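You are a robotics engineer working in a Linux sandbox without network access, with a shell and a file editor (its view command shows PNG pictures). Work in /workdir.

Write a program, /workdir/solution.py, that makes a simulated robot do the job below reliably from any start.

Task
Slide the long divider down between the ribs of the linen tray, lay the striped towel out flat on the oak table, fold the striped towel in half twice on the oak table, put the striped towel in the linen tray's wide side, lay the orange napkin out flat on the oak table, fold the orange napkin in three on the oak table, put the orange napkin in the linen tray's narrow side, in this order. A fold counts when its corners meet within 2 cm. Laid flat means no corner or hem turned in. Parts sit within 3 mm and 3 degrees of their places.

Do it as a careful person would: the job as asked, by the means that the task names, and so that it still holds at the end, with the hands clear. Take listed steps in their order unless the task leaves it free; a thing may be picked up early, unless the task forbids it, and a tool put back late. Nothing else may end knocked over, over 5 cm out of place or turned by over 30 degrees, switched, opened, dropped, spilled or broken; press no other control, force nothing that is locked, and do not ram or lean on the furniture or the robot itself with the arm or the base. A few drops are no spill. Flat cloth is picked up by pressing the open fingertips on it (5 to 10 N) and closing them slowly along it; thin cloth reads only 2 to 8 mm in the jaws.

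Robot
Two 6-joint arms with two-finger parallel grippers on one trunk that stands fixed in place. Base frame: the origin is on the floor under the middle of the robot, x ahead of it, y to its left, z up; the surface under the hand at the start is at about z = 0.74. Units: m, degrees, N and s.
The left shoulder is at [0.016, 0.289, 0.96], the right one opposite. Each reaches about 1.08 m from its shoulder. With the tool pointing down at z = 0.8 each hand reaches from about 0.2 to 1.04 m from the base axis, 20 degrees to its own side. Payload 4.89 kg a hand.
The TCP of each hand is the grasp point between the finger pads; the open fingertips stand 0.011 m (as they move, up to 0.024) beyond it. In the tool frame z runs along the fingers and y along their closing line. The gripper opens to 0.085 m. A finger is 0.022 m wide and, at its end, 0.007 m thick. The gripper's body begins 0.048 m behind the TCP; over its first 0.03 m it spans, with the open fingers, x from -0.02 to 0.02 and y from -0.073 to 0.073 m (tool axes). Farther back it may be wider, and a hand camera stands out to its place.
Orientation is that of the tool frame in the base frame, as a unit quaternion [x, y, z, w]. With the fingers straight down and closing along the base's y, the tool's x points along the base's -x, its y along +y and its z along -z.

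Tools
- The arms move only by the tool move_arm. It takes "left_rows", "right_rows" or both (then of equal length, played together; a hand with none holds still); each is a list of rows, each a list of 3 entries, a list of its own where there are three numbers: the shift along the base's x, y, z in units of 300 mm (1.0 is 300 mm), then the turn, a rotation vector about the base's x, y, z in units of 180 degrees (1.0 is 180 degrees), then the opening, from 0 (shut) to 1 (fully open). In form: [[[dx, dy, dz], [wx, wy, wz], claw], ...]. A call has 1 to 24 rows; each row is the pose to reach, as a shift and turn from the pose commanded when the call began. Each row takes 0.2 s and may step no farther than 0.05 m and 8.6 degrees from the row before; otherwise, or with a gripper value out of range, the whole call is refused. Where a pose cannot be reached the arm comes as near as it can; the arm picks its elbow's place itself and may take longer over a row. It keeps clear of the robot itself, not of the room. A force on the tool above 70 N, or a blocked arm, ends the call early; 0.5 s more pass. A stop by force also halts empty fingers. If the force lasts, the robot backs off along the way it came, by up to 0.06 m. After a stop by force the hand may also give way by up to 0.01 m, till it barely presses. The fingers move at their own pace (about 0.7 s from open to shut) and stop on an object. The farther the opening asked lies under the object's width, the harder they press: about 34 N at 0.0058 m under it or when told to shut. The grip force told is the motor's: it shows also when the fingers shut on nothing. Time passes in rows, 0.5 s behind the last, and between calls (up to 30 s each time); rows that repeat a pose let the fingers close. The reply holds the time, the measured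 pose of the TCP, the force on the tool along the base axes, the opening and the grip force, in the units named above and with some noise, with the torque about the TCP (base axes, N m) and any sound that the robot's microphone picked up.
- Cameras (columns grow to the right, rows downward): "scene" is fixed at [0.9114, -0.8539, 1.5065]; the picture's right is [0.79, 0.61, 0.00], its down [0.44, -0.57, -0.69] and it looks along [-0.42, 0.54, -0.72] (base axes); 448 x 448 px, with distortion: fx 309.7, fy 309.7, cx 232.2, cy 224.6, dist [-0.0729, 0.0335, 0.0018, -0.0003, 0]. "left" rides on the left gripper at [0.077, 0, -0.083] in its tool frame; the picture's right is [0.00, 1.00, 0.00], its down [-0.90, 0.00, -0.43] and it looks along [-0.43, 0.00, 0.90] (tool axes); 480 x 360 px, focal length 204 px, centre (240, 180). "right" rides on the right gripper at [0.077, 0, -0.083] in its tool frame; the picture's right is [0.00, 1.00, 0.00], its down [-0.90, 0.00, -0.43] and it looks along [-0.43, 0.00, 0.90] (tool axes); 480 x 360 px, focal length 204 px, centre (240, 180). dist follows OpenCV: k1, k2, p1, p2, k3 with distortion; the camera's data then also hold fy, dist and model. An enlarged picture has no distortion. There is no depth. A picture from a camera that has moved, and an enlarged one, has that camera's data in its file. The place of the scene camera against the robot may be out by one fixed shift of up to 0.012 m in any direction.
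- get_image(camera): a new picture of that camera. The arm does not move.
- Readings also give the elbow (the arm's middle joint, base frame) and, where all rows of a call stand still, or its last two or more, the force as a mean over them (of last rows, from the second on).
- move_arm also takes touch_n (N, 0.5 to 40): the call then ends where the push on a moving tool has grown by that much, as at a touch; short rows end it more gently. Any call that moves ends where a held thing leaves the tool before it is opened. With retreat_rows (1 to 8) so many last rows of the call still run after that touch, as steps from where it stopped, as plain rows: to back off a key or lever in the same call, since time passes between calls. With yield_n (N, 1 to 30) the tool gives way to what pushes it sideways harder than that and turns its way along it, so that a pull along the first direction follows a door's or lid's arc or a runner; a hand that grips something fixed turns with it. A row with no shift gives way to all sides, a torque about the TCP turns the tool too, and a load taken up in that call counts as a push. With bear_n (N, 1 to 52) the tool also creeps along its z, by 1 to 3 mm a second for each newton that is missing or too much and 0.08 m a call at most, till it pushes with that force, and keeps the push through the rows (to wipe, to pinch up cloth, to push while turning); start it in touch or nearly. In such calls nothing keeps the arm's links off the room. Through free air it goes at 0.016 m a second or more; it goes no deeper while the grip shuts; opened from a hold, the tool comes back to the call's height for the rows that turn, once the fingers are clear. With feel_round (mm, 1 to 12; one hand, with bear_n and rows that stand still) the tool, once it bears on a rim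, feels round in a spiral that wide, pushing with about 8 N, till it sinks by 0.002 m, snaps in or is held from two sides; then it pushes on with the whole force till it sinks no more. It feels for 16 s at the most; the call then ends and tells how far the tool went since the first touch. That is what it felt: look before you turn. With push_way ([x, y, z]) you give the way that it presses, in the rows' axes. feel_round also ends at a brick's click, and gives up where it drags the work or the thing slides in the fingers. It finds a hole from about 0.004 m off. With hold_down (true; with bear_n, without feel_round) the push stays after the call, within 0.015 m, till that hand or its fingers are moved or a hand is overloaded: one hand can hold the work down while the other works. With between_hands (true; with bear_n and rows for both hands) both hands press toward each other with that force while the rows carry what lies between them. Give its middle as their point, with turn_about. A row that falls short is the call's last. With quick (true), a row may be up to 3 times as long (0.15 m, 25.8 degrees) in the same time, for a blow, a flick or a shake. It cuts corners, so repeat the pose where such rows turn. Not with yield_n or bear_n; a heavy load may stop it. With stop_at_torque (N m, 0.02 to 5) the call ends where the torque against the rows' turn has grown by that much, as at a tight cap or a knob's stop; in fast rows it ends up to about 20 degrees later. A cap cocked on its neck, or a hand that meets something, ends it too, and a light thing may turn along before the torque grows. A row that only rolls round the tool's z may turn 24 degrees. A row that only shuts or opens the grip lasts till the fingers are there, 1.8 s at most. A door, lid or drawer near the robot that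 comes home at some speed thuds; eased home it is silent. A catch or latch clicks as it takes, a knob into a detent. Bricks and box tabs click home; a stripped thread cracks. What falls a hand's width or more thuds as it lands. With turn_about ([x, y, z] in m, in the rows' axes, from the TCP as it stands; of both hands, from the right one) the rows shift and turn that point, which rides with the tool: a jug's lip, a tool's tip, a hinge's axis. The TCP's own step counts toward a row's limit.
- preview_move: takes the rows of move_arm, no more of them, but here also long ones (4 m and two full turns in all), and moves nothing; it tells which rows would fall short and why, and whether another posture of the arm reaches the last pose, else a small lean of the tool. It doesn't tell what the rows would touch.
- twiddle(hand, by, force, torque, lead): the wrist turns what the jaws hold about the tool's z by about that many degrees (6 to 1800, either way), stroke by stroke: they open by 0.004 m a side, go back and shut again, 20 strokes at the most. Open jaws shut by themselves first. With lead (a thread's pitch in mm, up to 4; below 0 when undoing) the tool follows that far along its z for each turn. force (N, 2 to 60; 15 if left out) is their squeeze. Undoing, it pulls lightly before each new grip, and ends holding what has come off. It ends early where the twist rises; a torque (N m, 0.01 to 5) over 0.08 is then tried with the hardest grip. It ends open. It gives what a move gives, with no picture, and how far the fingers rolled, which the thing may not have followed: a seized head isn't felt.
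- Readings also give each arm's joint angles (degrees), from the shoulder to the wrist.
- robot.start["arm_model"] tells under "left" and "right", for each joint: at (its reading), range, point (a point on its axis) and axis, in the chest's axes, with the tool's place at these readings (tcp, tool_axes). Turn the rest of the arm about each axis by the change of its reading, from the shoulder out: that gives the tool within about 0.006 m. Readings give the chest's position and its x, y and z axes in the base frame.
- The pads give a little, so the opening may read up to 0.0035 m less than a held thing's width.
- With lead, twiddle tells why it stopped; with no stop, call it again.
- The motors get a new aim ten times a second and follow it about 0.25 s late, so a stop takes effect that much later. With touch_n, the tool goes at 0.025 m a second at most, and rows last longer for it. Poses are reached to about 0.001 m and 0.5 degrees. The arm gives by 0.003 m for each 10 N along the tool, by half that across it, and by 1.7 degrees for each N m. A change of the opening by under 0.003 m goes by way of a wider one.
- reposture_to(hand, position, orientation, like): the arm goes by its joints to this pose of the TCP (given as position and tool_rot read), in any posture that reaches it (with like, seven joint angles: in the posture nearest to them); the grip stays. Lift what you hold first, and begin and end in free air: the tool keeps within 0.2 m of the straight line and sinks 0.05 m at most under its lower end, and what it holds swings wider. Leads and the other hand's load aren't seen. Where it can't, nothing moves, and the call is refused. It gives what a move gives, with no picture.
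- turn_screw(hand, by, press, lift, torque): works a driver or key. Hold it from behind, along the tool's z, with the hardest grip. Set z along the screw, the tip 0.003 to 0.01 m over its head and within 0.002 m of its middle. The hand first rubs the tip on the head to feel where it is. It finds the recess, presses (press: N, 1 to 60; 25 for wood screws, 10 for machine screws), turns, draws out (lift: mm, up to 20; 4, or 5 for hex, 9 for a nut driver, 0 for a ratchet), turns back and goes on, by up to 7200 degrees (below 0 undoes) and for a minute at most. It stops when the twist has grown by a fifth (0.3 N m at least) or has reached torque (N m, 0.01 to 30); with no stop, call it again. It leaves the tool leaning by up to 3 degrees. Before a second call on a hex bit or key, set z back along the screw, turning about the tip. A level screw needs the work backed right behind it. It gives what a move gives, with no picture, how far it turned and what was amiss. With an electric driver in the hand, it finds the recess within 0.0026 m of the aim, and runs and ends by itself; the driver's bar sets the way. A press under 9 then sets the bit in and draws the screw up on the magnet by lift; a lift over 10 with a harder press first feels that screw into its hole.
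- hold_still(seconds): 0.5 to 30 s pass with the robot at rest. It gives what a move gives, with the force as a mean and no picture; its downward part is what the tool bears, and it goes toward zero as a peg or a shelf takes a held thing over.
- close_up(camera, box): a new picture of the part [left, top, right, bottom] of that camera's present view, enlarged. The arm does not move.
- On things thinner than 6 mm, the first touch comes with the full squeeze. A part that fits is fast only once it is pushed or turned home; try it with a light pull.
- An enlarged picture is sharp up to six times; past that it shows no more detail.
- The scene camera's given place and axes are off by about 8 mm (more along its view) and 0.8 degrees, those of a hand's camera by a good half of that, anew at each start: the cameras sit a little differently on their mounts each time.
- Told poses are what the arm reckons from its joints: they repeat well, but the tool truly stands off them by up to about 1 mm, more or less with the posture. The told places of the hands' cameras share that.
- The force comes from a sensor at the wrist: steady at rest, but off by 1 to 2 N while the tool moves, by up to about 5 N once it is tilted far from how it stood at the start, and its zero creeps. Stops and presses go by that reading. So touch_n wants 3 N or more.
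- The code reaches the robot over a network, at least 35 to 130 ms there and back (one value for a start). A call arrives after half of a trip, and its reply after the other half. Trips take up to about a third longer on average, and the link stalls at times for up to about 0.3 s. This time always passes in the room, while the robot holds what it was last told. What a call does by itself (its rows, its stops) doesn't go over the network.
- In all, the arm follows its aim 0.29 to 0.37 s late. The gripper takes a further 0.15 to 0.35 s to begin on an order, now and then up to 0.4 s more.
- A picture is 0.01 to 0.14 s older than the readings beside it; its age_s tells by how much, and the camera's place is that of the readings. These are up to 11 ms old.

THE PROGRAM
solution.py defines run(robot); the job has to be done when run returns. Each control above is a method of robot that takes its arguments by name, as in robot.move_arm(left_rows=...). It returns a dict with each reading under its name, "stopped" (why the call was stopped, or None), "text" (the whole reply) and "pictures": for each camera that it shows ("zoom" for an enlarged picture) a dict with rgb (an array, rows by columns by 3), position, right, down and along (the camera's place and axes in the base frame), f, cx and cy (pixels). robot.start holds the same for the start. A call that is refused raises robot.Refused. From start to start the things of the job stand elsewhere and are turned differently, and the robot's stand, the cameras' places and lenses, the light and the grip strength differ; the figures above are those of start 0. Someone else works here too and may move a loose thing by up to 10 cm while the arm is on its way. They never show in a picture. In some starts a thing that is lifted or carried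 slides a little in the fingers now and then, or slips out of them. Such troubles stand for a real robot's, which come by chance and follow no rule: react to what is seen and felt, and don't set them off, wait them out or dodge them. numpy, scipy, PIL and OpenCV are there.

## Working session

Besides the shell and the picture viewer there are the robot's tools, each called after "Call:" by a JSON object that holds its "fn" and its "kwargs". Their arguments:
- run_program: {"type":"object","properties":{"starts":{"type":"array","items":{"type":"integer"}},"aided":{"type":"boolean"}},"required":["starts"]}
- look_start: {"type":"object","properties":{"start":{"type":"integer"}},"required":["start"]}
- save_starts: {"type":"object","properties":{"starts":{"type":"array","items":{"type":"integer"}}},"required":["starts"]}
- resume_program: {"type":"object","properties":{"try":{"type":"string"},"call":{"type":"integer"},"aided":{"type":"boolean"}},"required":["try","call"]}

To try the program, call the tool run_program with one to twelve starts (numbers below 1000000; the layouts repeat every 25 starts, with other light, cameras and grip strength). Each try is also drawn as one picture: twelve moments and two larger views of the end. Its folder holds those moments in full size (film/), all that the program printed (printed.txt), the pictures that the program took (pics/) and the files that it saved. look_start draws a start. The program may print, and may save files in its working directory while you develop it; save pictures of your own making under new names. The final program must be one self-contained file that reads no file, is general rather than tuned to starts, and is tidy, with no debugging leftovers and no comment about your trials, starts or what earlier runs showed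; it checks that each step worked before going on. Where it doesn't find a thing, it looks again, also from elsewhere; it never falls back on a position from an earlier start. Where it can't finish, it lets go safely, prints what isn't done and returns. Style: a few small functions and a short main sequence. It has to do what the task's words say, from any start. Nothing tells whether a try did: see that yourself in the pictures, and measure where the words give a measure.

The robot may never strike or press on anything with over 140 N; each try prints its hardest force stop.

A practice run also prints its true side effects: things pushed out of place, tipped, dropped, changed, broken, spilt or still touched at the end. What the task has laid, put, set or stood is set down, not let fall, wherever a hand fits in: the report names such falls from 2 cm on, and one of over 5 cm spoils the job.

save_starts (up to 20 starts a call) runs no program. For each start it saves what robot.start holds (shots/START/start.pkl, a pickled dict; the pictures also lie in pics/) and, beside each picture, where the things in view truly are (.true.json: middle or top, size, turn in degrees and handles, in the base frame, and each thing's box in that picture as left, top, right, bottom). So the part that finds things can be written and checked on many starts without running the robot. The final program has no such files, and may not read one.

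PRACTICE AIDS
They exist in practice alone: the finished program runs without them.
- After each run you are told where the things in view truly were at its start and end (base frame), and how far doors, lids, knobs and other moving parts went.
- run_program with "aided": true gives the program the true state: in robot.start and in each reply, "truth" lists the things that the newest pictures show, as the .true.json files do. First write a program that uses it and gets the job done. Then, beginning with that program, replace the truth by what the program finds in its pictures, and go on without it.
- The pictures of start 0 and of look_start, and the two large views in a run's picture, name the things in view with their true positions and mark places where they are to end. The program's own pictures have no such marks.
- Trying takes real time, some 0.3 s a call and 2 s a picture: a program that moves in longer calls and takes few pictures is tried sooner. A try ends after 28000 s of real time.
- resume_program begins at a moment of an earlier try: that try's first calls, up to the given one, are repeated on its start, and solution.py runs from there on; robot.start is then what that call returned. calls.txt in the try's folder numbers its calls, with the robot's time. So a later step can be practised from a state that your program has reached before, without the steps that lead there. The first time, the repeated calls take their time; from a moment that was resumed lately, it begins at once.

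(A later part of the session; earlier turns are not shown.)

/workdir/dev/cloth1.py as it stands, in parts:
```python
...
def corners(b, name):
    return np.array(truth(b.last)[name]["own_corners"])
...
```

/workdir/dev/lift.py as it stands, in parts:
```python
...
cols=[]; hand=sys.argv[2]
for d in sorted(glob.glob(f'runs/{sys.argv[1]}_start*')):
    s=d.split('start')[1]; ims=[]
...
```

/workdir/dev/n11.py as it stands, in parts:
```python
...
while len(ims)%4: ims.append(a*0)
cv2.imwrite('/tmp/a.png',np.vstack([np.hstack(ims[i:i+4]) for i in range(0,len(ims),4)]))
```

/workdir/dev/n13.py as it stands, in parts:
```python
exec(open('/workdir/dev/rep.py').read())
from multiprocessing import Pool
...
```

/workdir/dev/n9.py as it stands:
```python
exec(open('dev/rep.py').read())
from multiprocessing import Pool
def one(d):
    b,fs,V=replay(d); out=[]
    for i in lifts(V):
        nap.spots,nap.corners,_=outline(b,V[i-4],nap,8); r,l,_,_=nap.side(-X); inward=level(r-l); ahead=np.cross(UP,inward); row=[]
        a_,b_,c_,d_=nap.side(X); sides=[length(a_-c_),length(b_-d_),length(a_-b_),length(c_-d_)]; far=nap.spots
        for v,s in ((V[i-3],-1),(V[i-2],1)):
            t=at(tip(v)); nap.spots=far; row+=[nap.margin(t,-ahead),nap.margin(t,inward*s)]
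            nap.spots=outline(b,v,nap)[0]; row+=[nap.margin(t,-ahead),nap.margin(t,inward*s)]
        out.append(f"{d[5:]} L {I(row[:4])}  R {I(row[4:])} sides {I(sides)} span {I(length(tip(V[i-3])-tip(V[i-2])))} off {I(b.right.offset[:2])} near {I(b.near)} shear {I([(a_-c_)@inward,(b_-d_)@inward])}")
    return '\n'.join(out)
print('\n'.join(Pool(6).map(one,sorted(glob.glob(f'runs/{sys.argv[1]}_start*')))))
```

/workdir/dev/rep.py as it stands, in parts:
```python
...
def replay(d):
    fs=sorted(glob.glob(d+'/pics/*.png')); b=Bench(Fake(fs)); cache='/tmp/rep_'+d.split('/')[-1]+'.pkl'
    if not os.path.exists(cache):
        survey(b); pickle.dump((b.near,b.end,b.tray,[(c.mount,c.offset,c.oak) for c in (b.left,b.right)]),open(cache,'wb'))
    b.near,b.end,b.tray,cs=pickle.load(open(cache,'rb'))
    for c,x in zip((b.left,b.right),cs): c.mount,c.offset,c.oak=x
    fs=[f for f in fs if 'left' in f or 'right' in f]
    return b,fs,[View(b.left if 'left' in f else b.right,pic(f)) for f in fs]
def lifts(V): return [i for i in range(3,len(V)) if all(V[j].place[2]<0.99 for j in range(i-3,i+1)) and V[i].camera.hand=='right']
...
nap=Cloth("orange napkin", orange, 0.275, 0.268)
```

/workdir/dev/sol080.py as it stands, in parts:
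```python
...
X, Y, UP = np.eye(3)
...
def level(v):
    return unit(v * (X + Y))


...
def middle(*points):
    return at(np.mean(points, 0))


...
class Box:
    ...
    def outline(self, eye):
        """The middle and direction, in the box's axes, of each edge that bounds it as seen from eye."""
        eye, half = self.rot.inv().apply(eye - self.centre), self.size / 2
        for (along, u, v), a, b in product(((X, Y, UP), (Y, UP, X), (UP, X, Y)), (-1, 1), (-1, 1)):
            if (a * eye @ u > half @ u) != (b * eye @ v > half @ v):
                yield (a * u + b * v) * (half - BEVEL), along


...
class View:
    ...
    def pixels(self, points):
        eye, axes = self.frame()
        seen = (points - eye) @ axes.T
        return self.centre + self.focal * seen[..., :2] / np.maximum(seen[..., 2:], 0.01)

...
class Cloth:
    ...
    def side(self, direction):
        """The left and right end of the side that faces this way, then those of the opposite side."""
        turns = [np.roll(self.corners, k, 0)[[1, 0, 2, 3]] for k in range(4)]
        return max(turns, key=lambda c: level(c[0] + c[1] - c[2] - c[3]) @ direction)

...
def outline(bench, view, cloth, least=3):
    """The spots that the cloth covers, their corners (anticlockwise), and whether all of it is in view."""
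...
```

```bash
cd /workdir; cat dev/top.py; python3 dev/top.py 081 f3; python3 dev/top.py 081 end; timeout 250 python3 dev/n9.py 081; timeout 200 python3 dev/n13.py 081
```

```text
# python3 dev/top.py RUN which starts.. : top view (2 px/mm) of the napkin; which = end | f3 | edge
import sys,glob,cv2,json,numpy as np
ims=[]; which=sys.argv[2]
for d in sorted(sum([glob.glob(f'runs/{r}_start*') for r in sys.argv[1].split(',')],[])):
    s=d.split('start')[1]
    if sys.argv[3:] and s not in sys.argv[3:]: continue
    fs=sorted(glob.glob(d+'/pics/*.png')); z=max([i for i,f in enumerate(fs) if 'zoom' in f] or [0])
    while 'zoom' in fs[z]: z-=1
    f=fs[{'end':-1,'edge':-2,'f3':z-1}.get(which) or int(which)]; a=cv2.imread(f); c=json.load(open(f[:-4]+'.json'))
    A=np.array([c['right'],c['down'],c['along']]); e=np.array(c['position'])
    def warp(P):
        q=(P-e)@A.T; uv=np.array([c['cx'],c['cy']])-.5+c['f']*q[...,:2]/q[...,2:]; return cv2.remap(a,np.float32(uv),None,cv2.INTER_CUBIC)
    ray=A[2]+A[1]*np.tan(np.radians(-17.5)); m=e+ray*(0.75-e[2])/ray[2]
    x,y=np.mgrid[-.15:.17:.0005,-.07:.07:.0005]
    if which=='f3': x,y=y-0.005,-x
    if which=='edge': x,y=y,-x+0.02
    w=warp(np.dstack([x+m[0],y+m[1],x*0+.75]))
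    g=np.float32(w); mu=g[200:400,100:180].mean((0,1)); w=np.uint8(np.clip((g-mu)*2.2+mu*150/mu.max(),0,255))
    for k in range(0,w.shape[1],20): w[-6-6*(k%40==0):,k]=255; w[:6+6*(k%40==0),k]=255
    cv2.putText(w,d[5:8]+' '+s,(5,40),0,.7,(255,255,255),2); ims.append(w)
while len(ims)%6: ims.append(w*0)
cv2.imwrite(f'/tmp/{which}.png',np.vstack([np.hstack(ims[i:i+6]) for i in range(0,len(ims),6)]))
081_start82 L   84   20   84   22  R   80   22   80   24 sides  272  280  274  266 span  227 off    0    1 near  291 shear    4   12
081_start83 L   82   19   82   19  R   81   23   81   25 sides  272  279  274  266 span  230 off   -2    1 near  240 shear    6   14
081_start84 L   85   20   85   22  R   79   23   81   25 sides  272  280  274  258 span  223 off    1   -1 near  291 shear   -4   12
081_start85 L   83   18   81   21  R   81   22   81   24 sides  272  278  274  260 span  228 off    0    2 near  191 shear    0   14
081_start86 L   83   19   82   20  R   80   22   80   24 sides  274  278  272  264 span  227 off    0    2 near  191 shear    4   12
081_start87 L   86   21   84   20  R   81   23   80   26 sides  270  282  274  266 span  227 off    2   -1 near  245 shear    0    7
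081_start88 L   82   18   82   20  R   80   22   81   24 sides  274  276  272  266 span  230 off    0    1 near  241 shear   10   16
081_start89 L   81   19   80   21  R   81   23   80   25 sides  274  276  270  266 span  227 off    0    0 near  291 shear   12   16
081_start90 L   83   20   82   21  R   81   22   83   24 sides  270  280  272  264 span  227 off   -2    0 near  290 shear    4   12
081_start91 L   85   19   85   21  R   79   22   80   24 sides  276  280  270  272 span  229 off    2    1 near  192 shear    6    4
081_start92 L   82   22   82   23  R   82   22   82   24 sides  270  282  274  266 span  227 off   -1    0 near  242 shear    6   14
081_start93 L   83   21   82   23  R   81   23   80   24 sides  274  276  272  266 span  227 off   -1   -2 near  241 shear   12   18
081_82 | d   -1    1 light  -33    0 -526 or  -10 | d   -1    0 light  -94  -94 -114 or  -39
081_83 | d    3    1 light    0 -995 -652 or  -24 | d   -1    0 light  -38  -18  -34 or  -72
081_84 | d    5   -1 light    0    0 -840 or  -46 | d   -1   -3 light   -2  -14  -25 or  -64
081_85 | d    7   -1 light  -11 -654 -455 or  -71 | d   -1    0 light  -73  -21  -74 or  -85
081_86 | d    1   -1 light  -93 -432 -482 or  -10 | d   -1    3 light  -83  -76  -62 or    0
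081_87 | d    1    4 light  -39 -153 -752 or  -10 | d   -1    3 light  -18  -27  -49 or  -54
081_88 | d    1    6 light  -50 -553 -345 or    0 | d    5    4 light  -72  -77  -88 or  -30
081_89 | d   -3    6 light -104 -741 -510 or  -57 | d    1    1 light  -45  -39  -55 or  -83
081_90 | d   -1    3 light    0    0 -829 or  -37 | d   -7   -2 light   -4  -56  -32 or  -65
081_91 | d   -1    1 light -381 -308 -389 or  -17 | d   -1   -1 light -167 -170 -187 or -125
081_92 | d    1   -3 light    0 -669 -614 or  -22 | d   -9   -1 light  -20  -15  -27 or -116
081_93 | d    3    3 light  -63  -49 -813 or   -6 | d    1    1 light  -74  -44  -61 or  -93
```

View /tmp/f3.png

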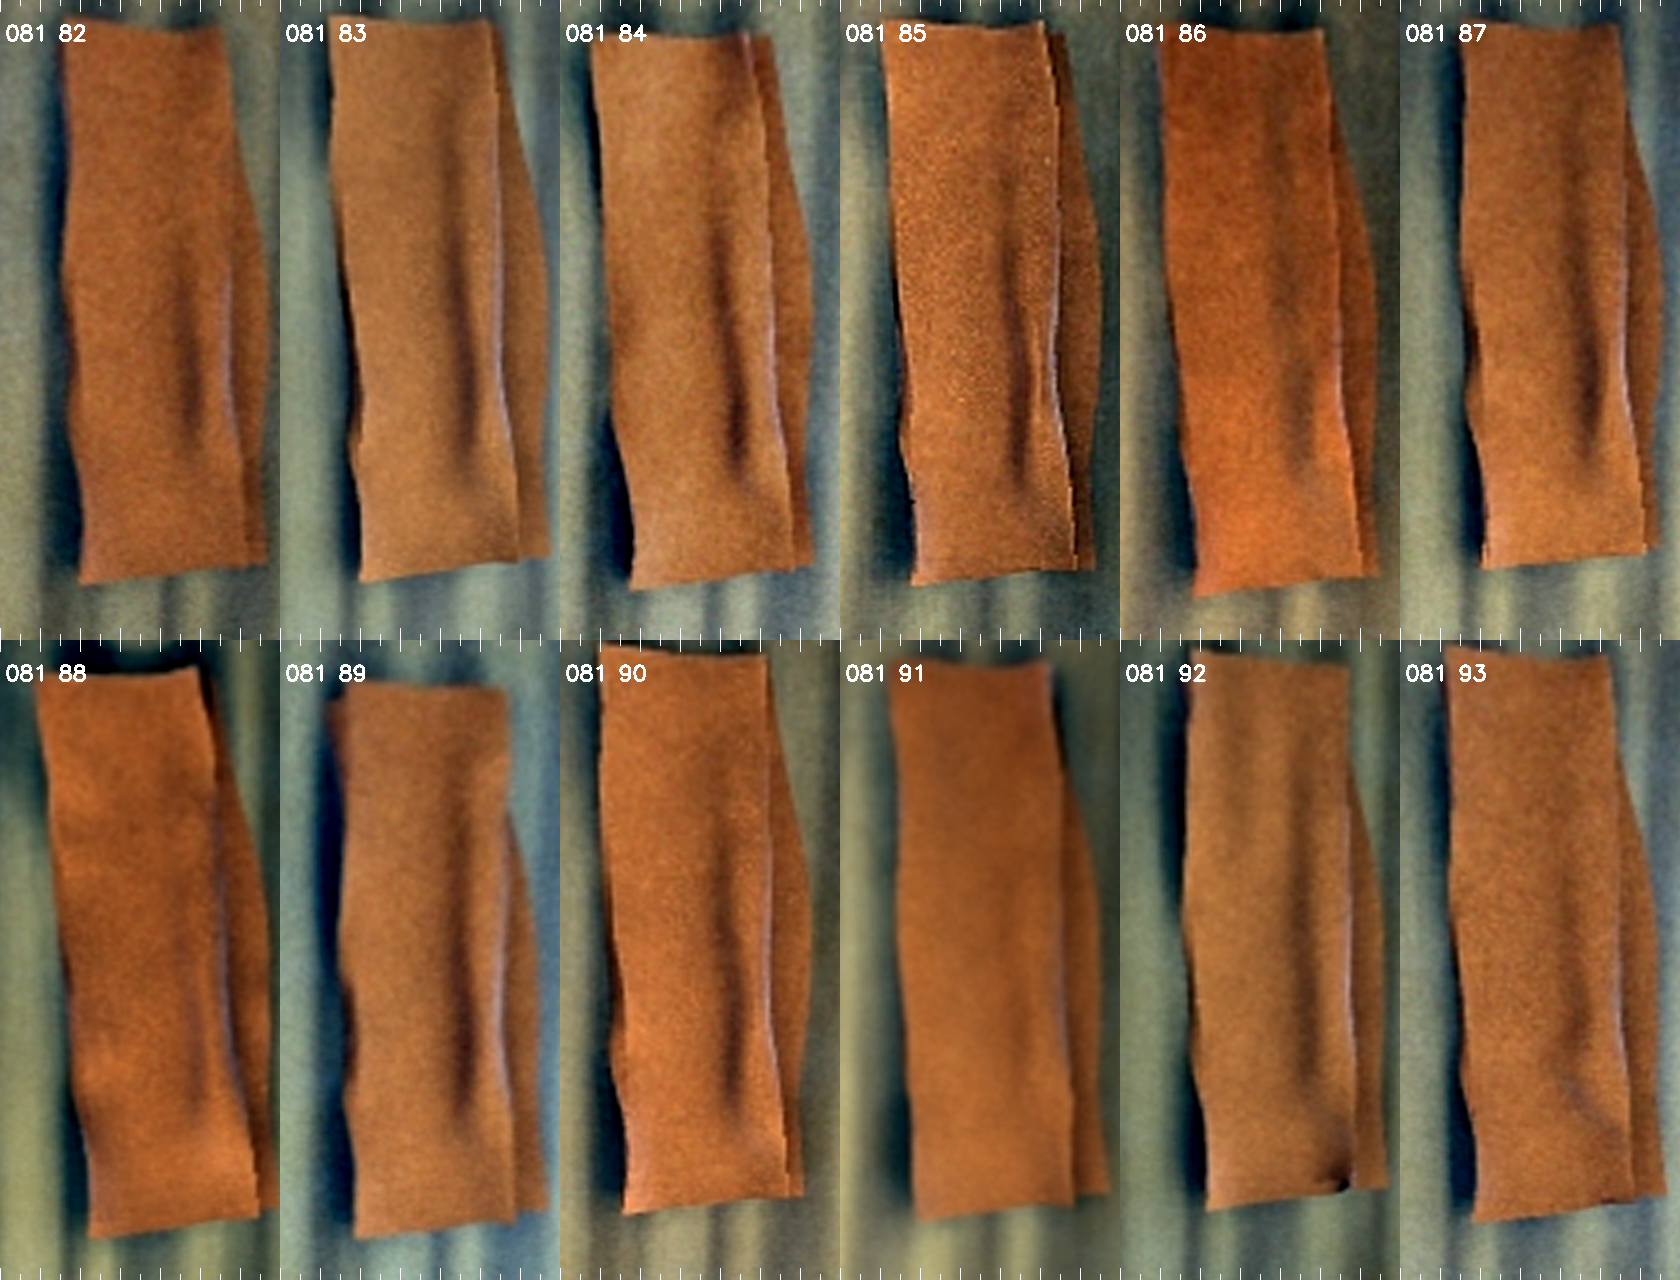

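View /tmp/end.png

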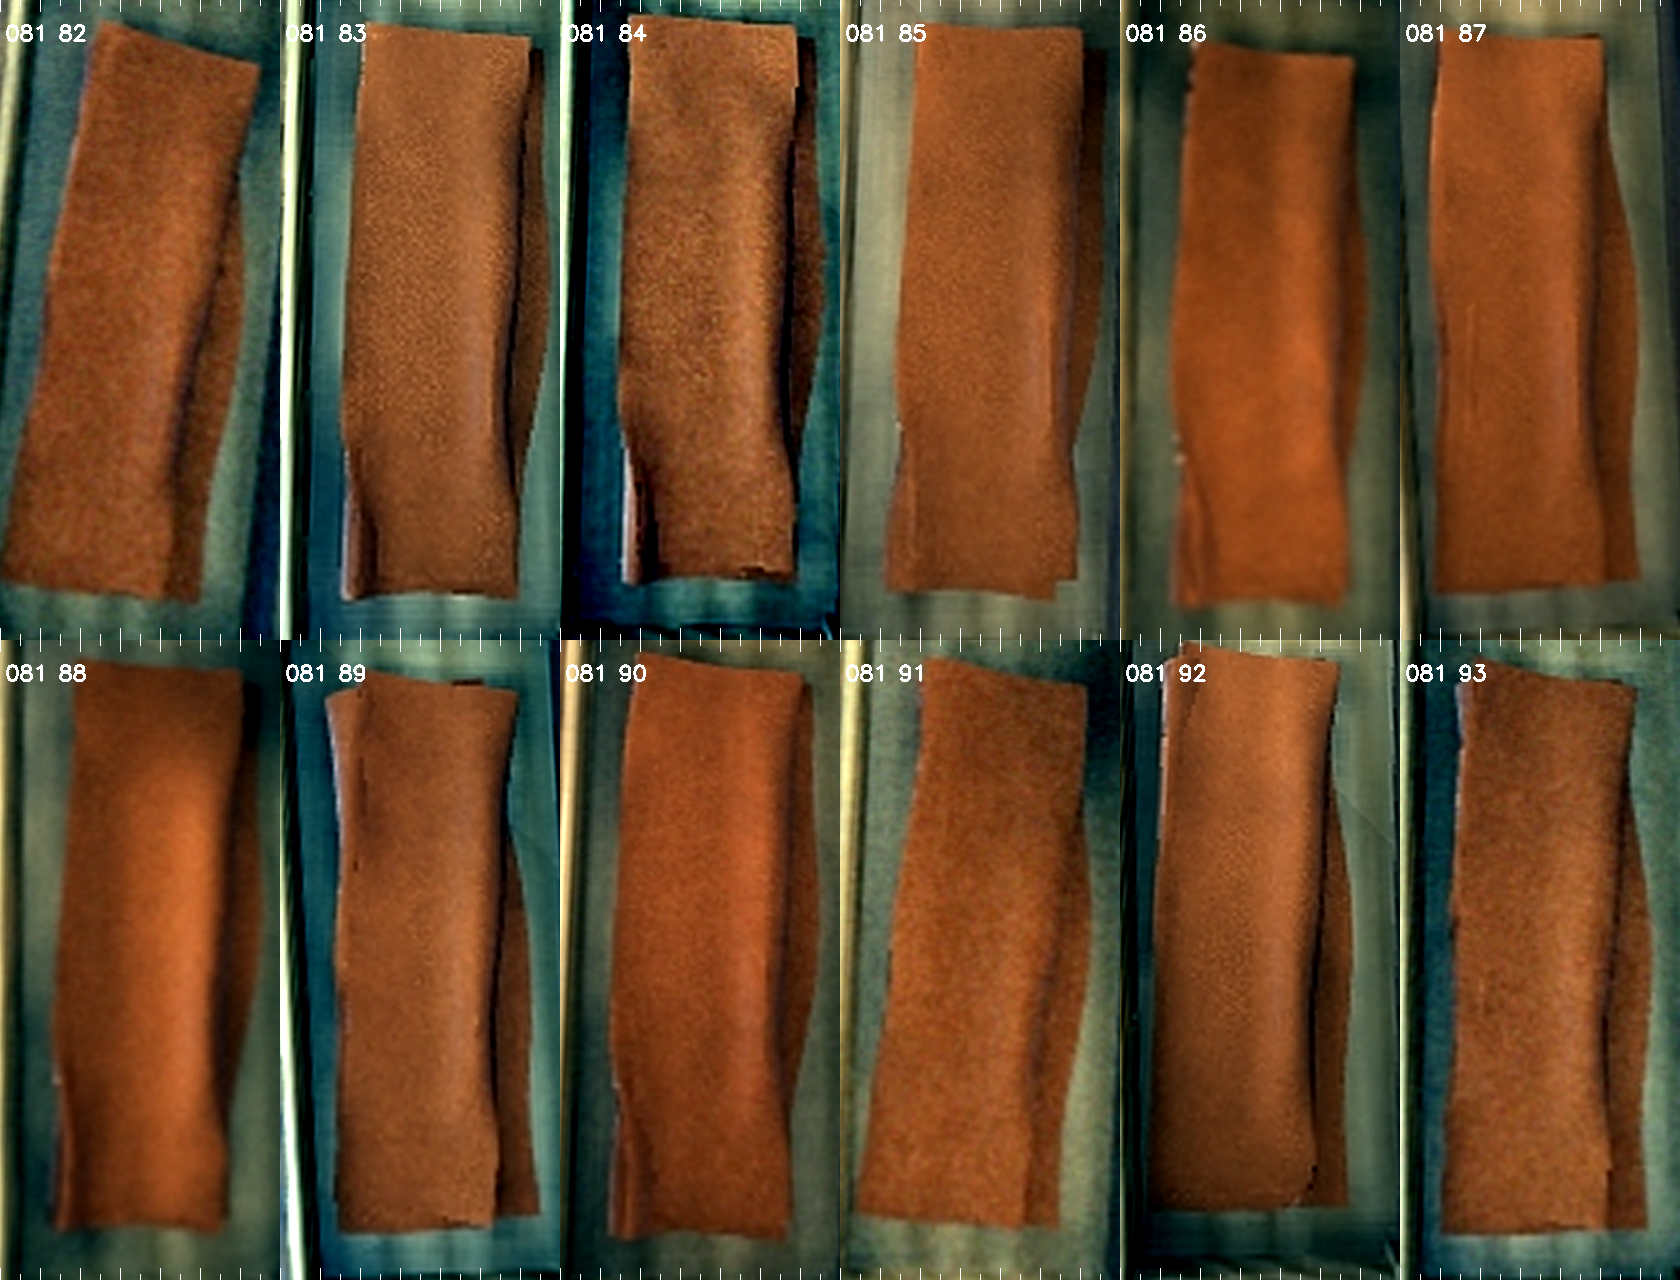

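```bash
cd /workdir; diff dev/sol078.py dev/sol080.py | grep -n "line = \|end = " ; cat > dev/n14.py <<'E'
exec(open('/workdir/dev/rep.py').read())
from multiprocessing import Pool
def one(d):
    b,fs,V=replay(d); i=lifts(V)[-1]
    nap.spots,nap.corners,_=outline(b,V[i-4],nap,8); r,l,_,_=nap.side(-X); inward=level(r-l); ahead=np.cross(UP,inward); flat=nap.corners.copy()
    nap.corners += inward * 0.003 - ahead * (0.275/3-0.022 - 0.014); exp=nap.side(X)[:2]; seen=[]
    for view,expected in zip(V[i-1:i+1],exp):
        outward=level(expected - middle(*nap.corners)); spots = outline(b, view, nap)[0]
        seen.append(spots[np.argmax(spots @ outward)] + outward * 0.003)
    m=middle(*exp); ims=[]
    yy,xx=np.mgrid[-.16:.16:.0007,-.12:.03:.0007]; P=np.dstack([m[0]+xx,m[1]-yy,xx*0+.743])
    px=lambda p:(int((p[0]-m[0]+.12)/.0007),int((m[1]-p[1]+.16)/.0007))
    def warp(v): return cv2.remap(v.rgb,np.float32(v.pixels(P)),None,cv2.INTER_CUBIC)[...,::-1]
    a=warp(V[i-1]); a[len(a)//2:]=warp(V[i])[len(a)//2:]
    for w in (a[:,90:],warp(V[i+1])):
        w=np.uint8(np.clip(w*170/np.percentile(w,90),0,255)).copy()
        for p in exp: cv2.circle(w,px(p),2,(255,0,0),-1)
        for p in seen: cv2.circle(w,px(p),2,(0,255,0),-1)
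        ims.append(w)
    w=np.hstack(ims); cv2.putText(w,d[-2:],(130,230),0,.7,(255,255,255),2); return w
ims=Pool(6).map(one,sorted(glob.glob(f'runs/{sys.argv[1]}_start*')))
cv2.imwrite('/tmp/a.png',np.vstack([np.hstack(ims[i:i+4]) for i in range(0,12,4)]))
E
timeout 250 python3 dev/n14.py 081; ls runs | cut -c1-3 | uniq -c | tail -12; cat dev/n2.py
```

```text
53:<     line = heading(hem[0] - hem[1]) + 1.5
55:>     line = heading(hem[0] - hem[1]) + 2.5
57:<     end = middle(*hem) - ahead * held + inward * 0.009
59:>     end = middle(*hem) - ahead * (held - 0.003) + inward * 0.009
     12 069
     12 070
     12 071
     12 072
      1 073
      1 074
      1 075
     12 076
     12 077
     12 078
     10 079
     12 081
exec(open('dev/off.py').read())
import re
nap=Cloth("orange napkin", orange, 0.277, 0.268)
def tip(v):
    a=v.axes; return v.place-0.077*unit(-0.9*a[1]-0.43*a[2])+0.107*unit(-0.43*a[1]+0.9*a[2])
def own(d): return np.array([x for x in d['truth'] if x['name'][:2]=='or'][0]['own_corners'])
I=lambda a:' '.join('%4d'%round(1000*x) for x in np.ravel(a))
for r in sys.argv[1:]:
  for d in sorted(glob.glob(f'runs/{r}_start*')):
    b,V,D=load(d[5:]); log=open(d+'/log.txt').read(); P=re.findall(r'(\d+) pinch (\S+)',log)
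    for k,x in enumerate(D):
        if ('corner_near' in x['who'] or 'hem_corner' in x['who']) and x['cam']=='left':
            o=own(D[k-2]); o2=own(x); row=[]
            for j,(n,f,s) in enumerate(((0,3,1),(1,2,-1))):
                v=V[k-2+j]; t=at(tip(v)); u=level(o[f]-o[n]); w=np.cross(UP,u)*s; sp=outline(b,v,nap)[0]-t
                row+=[(t-o[n])@u,(o[n]-t)@w,(sp[abs(sp@u)<0.02]@w).max()]
            pw=[p for t,p in P if abs(int(t)-x['t'])<6][0]
            print(d[5:].replace('start','').ljust(6),'L',I(row[:3]),'R',I(row[3:]),'len',I(length(o[[3,2]]-o[[0,1]])),'shear',I((o[[0,1]]-o[[3,2]])[:,1]),pw,'hem',I((o2-o)[[3,2],:2]+[.054,.003]),'flap',I(o2[:2,2]-TABLE))
```

View /tmp/a.png

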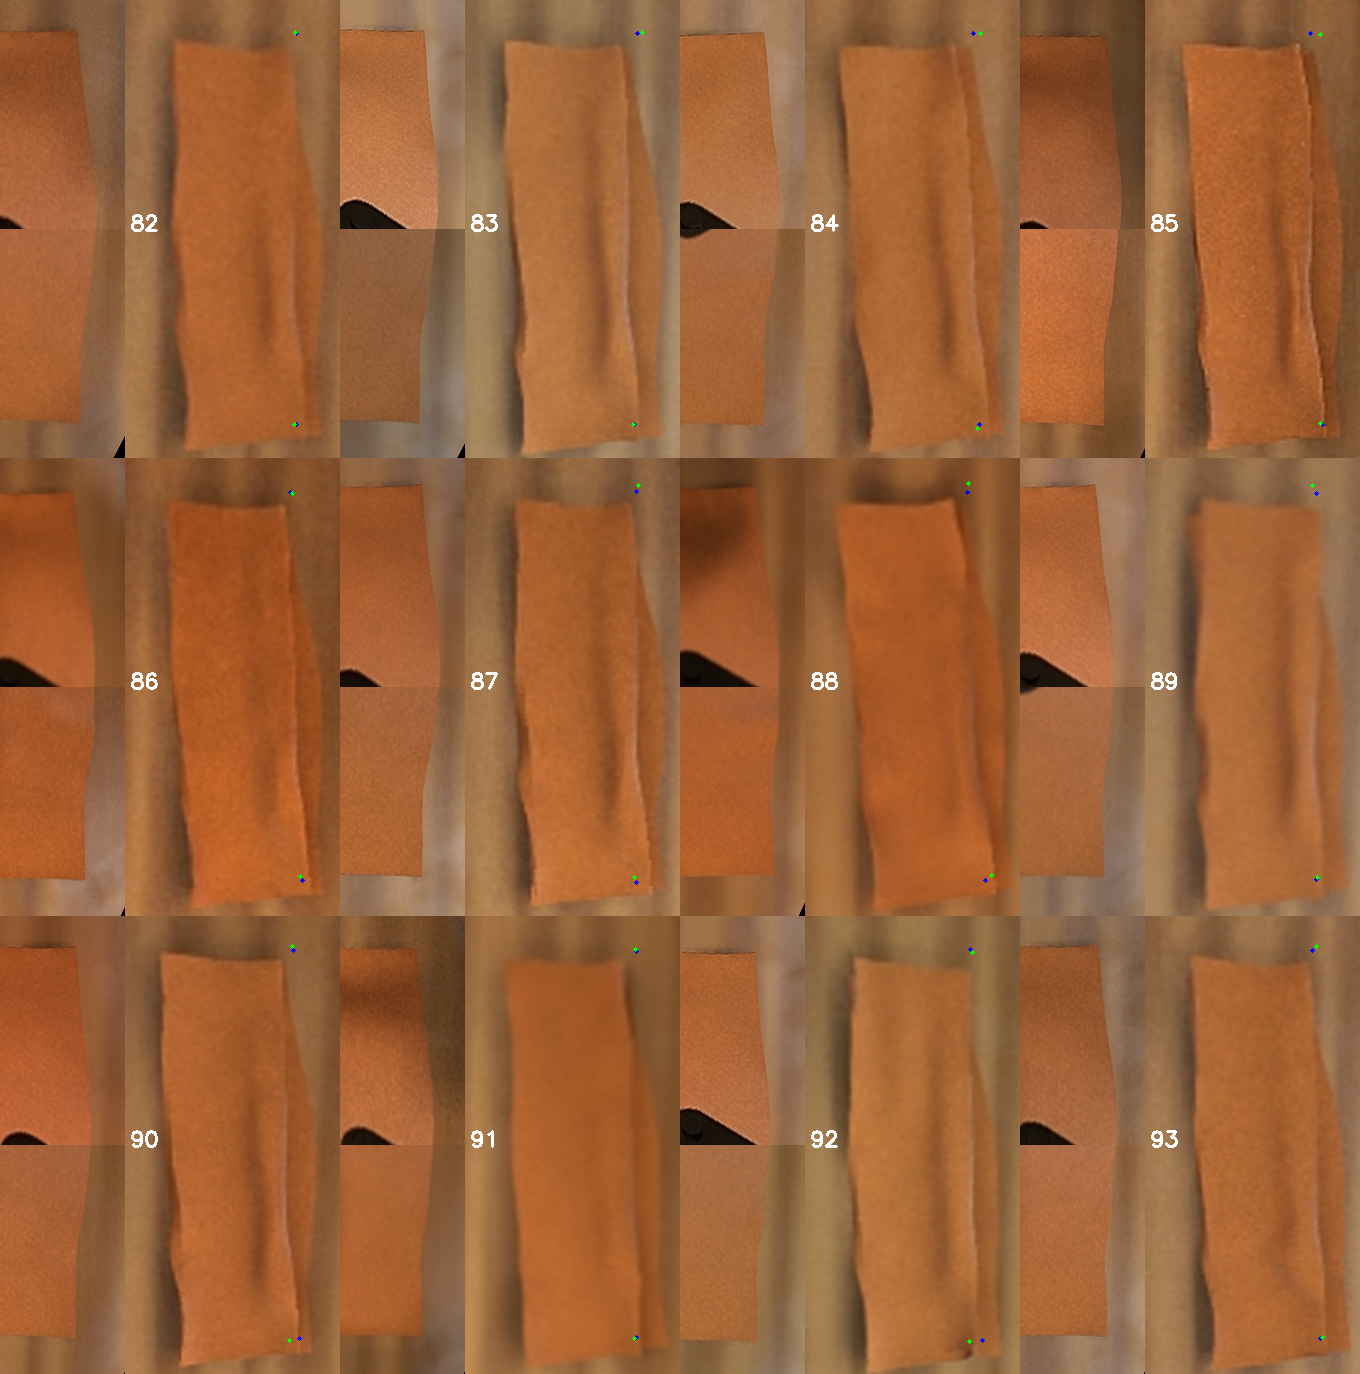

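```bash
cd /workdir; ls runs/078_start70 runs/077_start*/ | head -30; cat dev/s.sh; for r in 072 076 077; do bash dev/s.sh $r; done; ls -t dev | head -30; python3 dev/top.py 078 end
```

```text
runs/077_start29/:
calls.txt
film
film.png
log.txt
p000.pkl
p001.pkl
p002.pkl
p003.pkl
p004.pkl
p005.pkl
p006.pkl
p007.pkl
p008.pkl
p009.pkl
p010.pkl
p011.pkl
p012.pkl
p013.pkl
p014.pkl
p015.pkl
p016.pkl
p017.pkl
p018.pkl
p019.pkl
p020.pkl
p021.pkl
p022.pkl
p023.pkl
p024.pkl
#!/bin/bash
# summary of a run
for d in /workdir/runs/$1_start*; do echo "${d##*_start}:" $(grep -E 'DONE (fold|stow|flatten)|PEEK|PRINT|EXC|Error|hookerr|  !' $d/log.txt | grep -vE 'changed by as much|other arm; short by 0.0[012]' | sed -E 's/^ *([0-9]+) DONE (fold_)?/\1 /; s/PRINT //; s/^ *[0-9]+ PEEK ([a-z]+) [a-z_]+ [0-9]+/\1/; s/hand out of reach.*: the arm//; s/ m and .* degrees.//; s/out\[[^]]*\]//; s/lengthwise/F1/; s/across/F2/; s/in_three/F3/; s/flatten/fl/' | cut -c1-150 | tr '\n' '|'); done
26: 130 fl 1.0|a H[77,87]lat[5,8]|b H[78,88]lat[5,8]|c H[78,88]lat[4,8]|d H[78,88]lat[4,8]|160 F3 H[78,88]lat[4,8]in[4,2,4,3]|grip H[76,87]lat[7,8]|514 stow H[76,78]lat[4,10]in[7,8,0,3] x[-133,151]y[-53,40]top25| 514 The job is done.|
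28: 123 fl 1.0|a H[81,90]lat[6,6]|b H[85,91]lat[4,7]|c H[85,91]lat[3,7]|d H[85,91]lat[3,7]|153 F3 H[85,91]lat[3,7]in[3,6,0,0]|grip H[71,89]lat[2,11]|496 stow H[80,37]lat[-1,7]in[0,21,45,9] x[-139,144]y[-69,46]top27| 496 The job is done.|
29: 127 fl 1.0|a H[13,90]lat[0,24]|b H[38,93]lat[6,24]|c H[38,94]lat[6,24]|d H[38,94]lat[6,24]| 161 Stopped: the outline of the folded orange napkin is 4 cm off. Not done: folding the napkin in three, putting the napkin in the nar|
31: 132 fl 1.0|a H[81,92]lat[7,7]|b H[82,92]lat[7,7]|c H[82,92]lat[7,7]|d H[82,92]lat[7,7]|161 F3 H[82,92]lat[7,7]in[5,6,-1,-1]|grip H[78,91]lat[5,9]|511 stow H[81,68]lat[4,10]in[4,20,14,-1] x[-133,147]y[-57,48]top28| 511 The job is done.|
33: 126 fl 1.0|a H[74,82]lat[1,6]|b H[75,81]lat[1,8]|c H[76,79]lat[1,7]|d H[76,79]lat[1,7]|157 F3 H[76,79]lat[1,7]in[7,-15,0,1]|grip H[74,80]lat[9,6]|504 stow H[75,69]lat[0,9]in[5,17,14,9] x[-124,148]y[-57,46]top22| 504 The job is done.|
34: 128 fl 0.99|a H[73,88]lat[6,7]|b H[74,91]lat[6,9]|c H[75,90]lat[6,9]|d H[75,90]lat[6,9]|159 F3 H[75,90]lat[6,9]in[8,1,2,-1]|grip H[76,90]lat[9,9]|504 stow H[81,69]lat[1,11]in[2,23,11,2] x[-134,143]y[-65,43]top24| 504 The job is done.|
37: 122 fl 1.0|a H[73,101]lat[10,10]|b H[73,101]lat[10,12]|c H[73,101]lat[10,12]|d H[73,101]lat[10,12]|151 F3 H[73,101]lat[10,12]in[9,2,0,7]|grip H[63,99]lat[13,14]|495 stow H[69,105]lat[9,19]in[14,1,-4,6] x[-138,148]y[-57,48]top21| 495 The job is done.|
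38: 131 fl 1.0|a H[82,95]lat[3,5]|b H[83,96]lat[2,6]|c H[82,96]lat[1,6]|d H[82,96]lat[1,6]|162 F3 H[82,96]lat[1,6]in[5,3,1,-2]|grip H[77,95]lat[7,7]|512 stow H[81,70]lat[-1,4]in[1,18,12,4] x[-135,143]y[-53,50]top27| 512 The job is done.|
42: 128 fl 1.0|a H[81,89]lat[1,5]|b H[80,91]lat[0,6]|c H[77,91]lat[1,6]|d H[77,91]lat[1,6]|157 F3 H[77,91]lat[1,6]in[3,5,1,8]|grip H[69,91]lat[5,10]|504 stow H[73,102]lat[4,13]in[8,2,-1,11] x[-136,145]y[-62,43]top29| 504 The job is done.|
43: 128 fl 1.0|a H[76,98]lat[7,9]|b H[77,98]lat[7,10]|c H[76,98]lat[7,10]|d H[76,98]lat[7,10]|159 F3 H[76,98]lat[7,10]in[8,4,0,3]|grip H[70,98]lat[13,11]|514 stow H[72,105]lat[8,17]in[11,1,-3,5] x[-137,148]y[-61,45]top23| 514 The job is done.|
46: 131 fl 1.0|a H[74,91]lat[8,6]|b H[77,94]lat[8,7]|c H[75,94]lat[8,7]|d H[75,94]lat[8,7]|160 F3 H[75,94]lat[8,7]in[8,2,3,6]|grip H[68,94]lat[13,7]|513 stow H[71,106]lat[10,15]in[13,-1,-2,5] x[-136,150]y[-65,42]top25| 513 The job is done.|
52: 134 fl 1.0|a H[82,91]lat[3,5]|b H[82,94]lat[2,7]|c H[82,94]lat[2,7]|d H[82,94]lat[2,7]|165 F3 H[82,94]lat[2,7]in[2,2,2,2]|grip H[67,92]lat[-1,11]|518 stow H[78,69]lat[2,8]in[4,23,14,6] x[-137,143]y[-66,45]top25| 518 The job is done.|
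50: 74 ! stopped in row 8 (left hand): the held thing left the tool CP| 74 Trying again: the divider slipped out of the fingers.| 143 Trying again: the divider is not gripped.|368 fl 1.0|418 F1 E[[-2,-5],[2,-7]]|478 F2 E[[-2,4],[-2,4],[6,2]]max8|grip D[6,2,7,4]|over D[9,6,6,6]|held D[6,4,5,7]|586 stow E[[3,2],[6,1],[-4,-3]]max11 x[-122,101]y[-79,83]top30|674 fl 1.0|704 F3 H[85,91]lat[5,12]in[5,6,0,1]|grip H[86,91]lat[7,12]|over D[89,83]|held H[89,77]lat[-1,14]|783 stow H[92,77]lat[4,13]in[2,9,2,2] x[-131,150]y[-42,52]top22| 783 The job is done.|
52: 232 fl 1.0|286 F1 E[[-2,-7],[1,-7]]|346 F2 E[[2,5],[1,4],[7,1]]max7|grip D[10,3,7,9]|over D[6,3,4,20]|held D[9,3,2,15]|470 stow E[[0,-3],[2,-3],[-4,-2]]max6 x[-126,95]y[-77,83]top30|560 fl 1.0| 577 hem [8,5] [2,-2] flap[27,18] uneven|660 F3 H[87,101]lat[0,4]in[3,2,1,3]|grip H[80,102]lat[2,4]|over D[86,80]|held H[85,83]lat[-1,0]|739 stow H[89,83]lat[-3,1]in[7,10,-3,-2] x[-129,150]y[-63,42]top24| 739 The job is done.|
54: 220 fl 1.0| 271 Trying again: the striped towel is not pinched well.|315 F1 E[[20,-13],[16,-11]]|376 F2 E[[6,10],[-1,33],[11,15]]max33|grip D[10,20,9,14]|over D[13,22,8,13]|held D[13,22,7,20]|490 stow E[[-6,0],[-1,-29],[-14,-13]]max29 x[-127,97]y[-75,72]top39|580 fl 1.0|610 F3 H[87,90]lat[3,8]in[4,5,0,0]|grip H[84,88]lat[1,9]|over D[84,82]|held H[85,98]lat[0,12]|689 stow H[86,98]lat[1,11]in[5,5,-3,-1] x[-129,148]y[-52,50]top28| 689 The job is done.|
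55: 289 fl 1.0|338 F1 E[[-2,-8],[2,-8]]|395 F2 E[[-1,4],[-4,3],[8,1]]max12|grip D[5,6,9,7]|over D[14,16,14,17]|held D[12,9,7,12]|502 stow E[[3,4],[9,6],[-6,0]]max16 x[-125,108]y[-80,88]top29|582 fl 1.0|610 F3 H[83,92]lat[2,3]in[3,6,-2,2]|grip H[75,90]lat[7,4]|over D[75,88]|held H[75,79]lat[-3,8]|684 stow H[79,79]lat[2,8]in[1,8,1,6] x[-133,152]y[-56,43]top27| 684 The job is done.|
57: 210 fl 1.0|262 F1 E[[0,-7],[2,-8]]|326 F2 E[[1,3],[0,4],[8,2]]max9|grip D[5,3,4,15]|over D[5,2,6,33]|held D[10,4,4,20]|439 stow E[[2,1],[5,1],[-4,1]]max9 x[-124,98]y[-81,79]top31|525 fl 1.0| 542 hem [2,-3] [-1,-1] flap[18,21] uneven|641 F3 H[92,90]lat[-3,2]in[2,3,0,2]|grip H[101,78]lat[-1,7]|over D[110,55]|held H[111,66]lat[-2,8]|717 stow H[111,66]lat[-4,8]in[-2,18,20,2] x[-129,145]y[-58,63]top26| 717 The job is done.|
59: 224 fl 1.0|278 F1 E[[-1,-7],[1,-7]]|340 F2 E[[-2,5],[-5,4],[7,1]]max12|grip D[7,4,9,8]|over D[4,7,6,9]|held D[6,6,5,9]|454 stow E[[3,-2],[9,-2],[-5,-4]]max14 x[-126,101]y[-81,84]top28|552 fl 1.0|583 F3 H[80,96]lat[4,8]in[2,4,1,3]|grip H[77,97]lat[10,9]|over D[79,83]|held H[77,82]lat[0,14]|665 stow H[83,82]lat[2,12]in[7,8,0,0] x[-133,150]y[-49,44]top25| 665 The job is done.|
61: 253 fl 1.0|305 F1 E[[-2,-7],[1,-7]]|363 F2 E[[3,7],[1,6],[6,1]]max7|grip D[6,3,2,12]|over D[3,3,2,16]|held D[12,3,3,18]|477 stow E[[1,-7],[2,-5],[-3,-3]]max7 x[-129,94]y[-77,81]top30|563 fl 1.0| 580 hem [-24,3] [15,-12] flap[1,21] uneven| 644 hem [-8,8] [3,0] flap[3,12] uneven| 723 hem [-16,9] [2,-1] flap[3,14] uneven|826 F3 H[91,70]lat[-9,8]in[0,15,3,4]|grip H[88,70]lat[11,7]|over D[92,51]|held H[91,54]lat[-13,5]|901 stow H[93,54]lat[-8,4]in[2,30,17,2] x[-129,140]y[-67,43]top33| 901 The job is done.|
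62: 206 fl 1.0|258 F1 E[[-2,-8],[1,-8]]|321 F2 E[[8,3],[7,4],[8,-1]]max9|grip D[10,2,5,9]|over D[15,6,6,15]|held D[14,0,2,11]|435 stow E[[-6,4],[-6,1],[-6,0]]max7 x[-128,94]y[-77,81]top28|528 fl 1.0| 546 hem [0,0] [39,17] flap[20,17] uneven| 656 hem [0,0] [40,15] flap[21,20] uneven|786 F3 H[85,97]lat[1,3]in[4,2,2,4]|grip H[74,93]lat[-1,7]|over D[81,77]|held H[82,88]lat[-5,10]|880 stow H[86,88]lat[1,8]in[2,6,-2,2] x[-137,146]y[-53,47]top27| 880 The job is done.|
63: 211 fl 1.0|260 F1 E[[0,-6],[2,-8]]|322 F2 E[[-12,4],[-16,4],[7,2]]max23|grip D[12,9,14,9]|over D[8,12,10,18]|held D[19,13,11,9]|467 stow E[[14,-1],[20,2],[-4,-1]]max24 x[-135,100]y[-77,82]top28|553 fl 1.0|582 F3 H[81,110]lat[8,13]in[5,-2,1,2]|grip H[74,110]lat[13,14]|over D[74,97]|held H[73,107]lat[5,20]|657 stow H[77,107]lat[6,19]in[3,-3,2,6] x[-134,150]y[-65,38]top24| 657 The job is done.|
64: 68 ! stopped in row 7 (left hand): the held thing left the tool CP| 68 Trying again: the divider slipped out of the fingers.|239 fl 1.0|287 F1 E[[-1,-7],[1,-7]]|346 F2 E[[2,-1],[2,1],[6,2]]max6|grip D[6,3,6,7]|over D[49,9,8,19]|held D[17,2,2,14]|457 stow E[[-1,6],[-3,2],[-4,-3]]max9 x[-128,93]y[-79,82]top28|541 fl 0.99| 558 hem [16,-25] [0,-1] flap[42,18] uneven| 558 hem [0,0] [39,22] flap[42,18] uneven| 662 hem [-8,4] [0,-1] flap[76,18] uneven| 662 hem [-6,7] [0,-1] flap[76,18] uneven|765 F3 H[94,79]lat[-7,-3]in[3,9,4,3]|grip H[93,79]lat[-2,-1]|over D[93,71]|held H[96,72]lat[-3,2]|840 stow H[101,72]lat[-2,2]in[1,19,9,0] x[-131,146]y[-51,55]top19| 840 The job is done.|
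65: 221 fl 1.0|274 F1 E[[-1,-7],[2,-6]]|338 F2 E[[1,5],[0,5],[6,1]]max7|grip D[9,4,7,9]|over D[9,6,6,18]|held D[13,5,5,10]|446 stow E[[1,-1],[3,-2],[-3,-1]]max6 x[-125,98]y[-81,77]top28|541 fl 1.0| 557 hem [-32,-16] [1,-2] flap[19,21] uneven|685 F3 H[82,87]lat[1,3]in[0,4,2,5]|grip H[73,87]lat[4,4]|over D[76,68]|held H[74,71]lat[-6,6]|765 stow H[81,71]lat[0,5]in[1,17,11,6] x[-135,144]y[-63,42]top26| 765 The job is done.|
66: 260 fl 1.0|309 F1 E[[-1,-7],[1,-7]]|369 F2 E[[-2,4],[-6,4],[7,1]]max13|grip D[5,4,9,12]|over D[4,3,8,30]|held D[6,6,6,14]|513 stow E[[1,-2],[4,-2],[-9,-3]]max13 x[-135,92]y[-76,83]top30|644 fl 0.99|673 F3 H[95,85]lat[-2,2]in[3,6,1,2]|grip H[94,84]lat[-3,3]|over D[97,62]|held H[97,71]lat[-7,3]|748 stow H[100,71]lat[-3,3]in[0,16,11,2] x[-130,148]y[-46,54]top25| 748 The job is done.|
29: 223 fl 1.0|278 F1 E[[-2,-8],[2,-7]]|350 F2 E[[5,-2],[3,1],[7,1]]max7|grip D[4,2,4,7]|over D[12,3,4,14]|held D[9,3,3,12]|467 stow E[[1,7],[0,3],[-4,-2]]max10 x[-127,94]y[-82,80]top30|552 fl 1.0|582 F3 H[74,91]lat[8,11]in[7,1,2,10]|grip H[67,90]lat[13,11]|over D[67,93]|held H[65,87]lat[5,14]|659 stow H[70,87]lat[6,13]in[10,5,-2,6] x[-126,146]y[-51,42]top25| 659 The job is done.|
33: 212 fl 1.0|262 F1 E[[-2,-8],[2,-8]]|335 F2 E[[2,2],[0,3],[8,1]]max8|grip D[6,3,8,6]|over D[16,2,9,7]|held D[10,3,5,12]|454 stow E[[3,6],[5,3],[-5,-4]]max13 x[-128,95]y[-80,80]top31|539 fl 1.0|568 F3 H[82,93]lat[8,10]in[-1,-14,0,0]|grip H[82,93]lat[5,11]|over D[86,81]|held H[85,81]lat[-3,12]|646 stow H[85,81]lat[3,11]in[6,6,0,1] x[-132,150]y[-49,44]top25| 646 The job is done.|
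54: 219 fl 1.0|273 F1 E[[-5,-7],[2,-7]]|344 F2 E[[1,0],[0,0],[8,1]]max8|grip D[4,4,7,6]|over D[11,3,7,18]|held D[9,4,5,11]|465 stow E[[3,8],[4,5],[-3,-2]]max12 x[-127,98]y[-79,77]top34|558 fl 1.0|586 F3 H[82,86]lat[-2,7]in[3,7,0,3]|grip H[77,87]lat[5,8]|over D[77,84]|held H[77,78]lat[1,8]|666 stow H[81,78]lat[0,7]in[2,10,-1,1] x[-136,146]y[-45,44]top28| 666 The job is done.|
57: 241 fl 1.0|290 F1 E[[0,-8],[2,-8]]| 306 Stopped: the striped towel is not found. Not done: folding the towel again, turning the folded towel, putting the towel in the wid|
61: 257 fl 1.0|307 F1 E[[-2,-8],[2,-7]]|380 F2 E[[1,6],[1,4],[6,3]]max7|grip D[5,2,2,12]|over D[7,5,4,17]|held D[12,3,3,10]|493 stow E[[-1,-2],[1,-2],[-4,-3]]max5 x[-124,98]y[-83,77]top31|578 fl 1.0|605 F3 H[67,94]lat[10,11]in[13,2,2,15]|grip H[58,93]lat[10,12]|over D[60,92]|held H[58,103]lat[0,18]|683 stow H[63,104]lat[8,16]in[16,0,-1,15] x[-124,147]y[-61,47]top21| 683 The job is done.|
62: 208 fl 1.0|260 F1 E[[-3,-7],[0,-7]]| 275 Stopped: the striped towel is not found. Not done: folding the towel again, turning the folded towel, putting the towel in the wid|
63: 210 fl 1.0|260 F1 E[[-1,-7],[2,-7]]|332 F2 E[[-3,3],[-2,4],[7,1]]max10|grip D[15,2,7,5]|over D[10,9,5,21]|held D[11,4,4,6]|455 stow E[[3,2],[5,0],[-4,-3]]max9 x[-123,100]y[-76,86]top31|539 fl 1.0|569 F3 H[79,90]lat[8,7]in[5,5,4,3]|grip H[76,91]lat[13,8]|over D[76,89]|held H[74,76]lat[2,12]|652 stow H[79,77]lat[6,11]in[4,7,4,3] x[-133,154]y[-53,42]top26| 652 The job is done.|
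64: 215 fl 1.0|261 F1 E[[-2,-6],[2,-8]]|331 F2 E[[2,0],[3,1],[7,1]]max7|grip D[5,3,5,7]|over D[46,8,7,21]|held D[12,3,3,15]|443 stow E[[-3,9],[-3,5],[-6,-2]]max12 x[-127,95]y[-79,84]top28|527 fl 0.99|556 F3 H[76,88]lat[5,11]in[6,8,2,6]|grip H[69,88]lat[12,10]|over D[69,98]|held H[67,103]lat[7,16]|633 stow H[73,103]lat[5,16]in[10,2,-2,7] x[-134,148]y[-56,49]top22| 633 The job is done.|
65: 215 fl 1.0|266 F1 E[[-1,-7],[2,-7]]|341 F2 E[[3,-1],[2,0],[7,1]]max7|grip D[8,2,5,7]|over D[7,4,5,15]|held D[13,3,4,13]|462 stow E[[-2,4],[-1,5],[-4,-2]]max8 x[-126,95]y[-79,81]top29|548 fl 1.0|577 F3 H[74,94]lat[7,8]in[8,3,3,7]|grip H[68,94]lat[12,7]|over D[66,99]|held H[64,106]lat[5,13]|657 stow H[70,106]lat[6,13]in[9,-1,-3,11] x[-134,149]y[-59,47]top23| 657 The job is done.|
67: 230 fl 1.0|279 F1 E[[-2,-8],[2,-7]]|358 F2 E[[0,0],[-2,3],[7,2]]max9|grip D[3,3,7,6]|over D[7,7,4,13]|held D[7,5,3,7]|480 stow E[[3,5],[7,2],[-3,-2]]max11 x[-121,100]y[-82,79]top31|571 fl 1.0|602 F3 H[85,90]lat[-1,9]in[1,7,1,4]|grip H[70,89]lat[4,13]|over D[81,70]|held H[79,70]lat[-5,11]|687 stow H[82,70]lat[-1,11]in[-1,15,5,3] x[-135,150]y[-67,44]top26| 687 The job is done.|
68: 222 fl 1.0|272 F1 E[[-1,-8],[2,-8]]| 287 Stopped: the striped towel is not found. Not done: folding the towel again, turning the folded towel, putting the towel in the wid|
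69: 253 fl 1.0|301 F1 E[[-2,-7],[2,-7]]|376 F2 E[[2,4],[0,5],[7,2]]max8|grip D[6,2,6,6]|over D[15,10,11,16]|held D[11,3,3,9]|492 stow E[[0,2],[3,2],[-4,-2]]max8 x[-125,96]y[-78,80]top30|624 fl 1.0|652 F3 H[81,89]lat[5,7]in[4,3,2,3]|grip H[83,88]lat[8,7]|over D[83,80]|held H[81,75]lat[4,11]|733 stow H[88,75]lat[2,10]in[2,12,4,2] x[-129,150]y[-45,45]top23| 733 The job is done.|
n14.py
sol080.py
n13.py
n12.py
n11.py
n10.py
lift.py
x.py
n9.py
rep.py
top.py
sol078.py
n8.py
x0.py
n7.py
n6.py
n5.py
n4.py
n3.py
n2.py
p
res.py
n1.py
w.py
sol071.py
last.py
final.sh
ins.py
dw.py
hook.py
```

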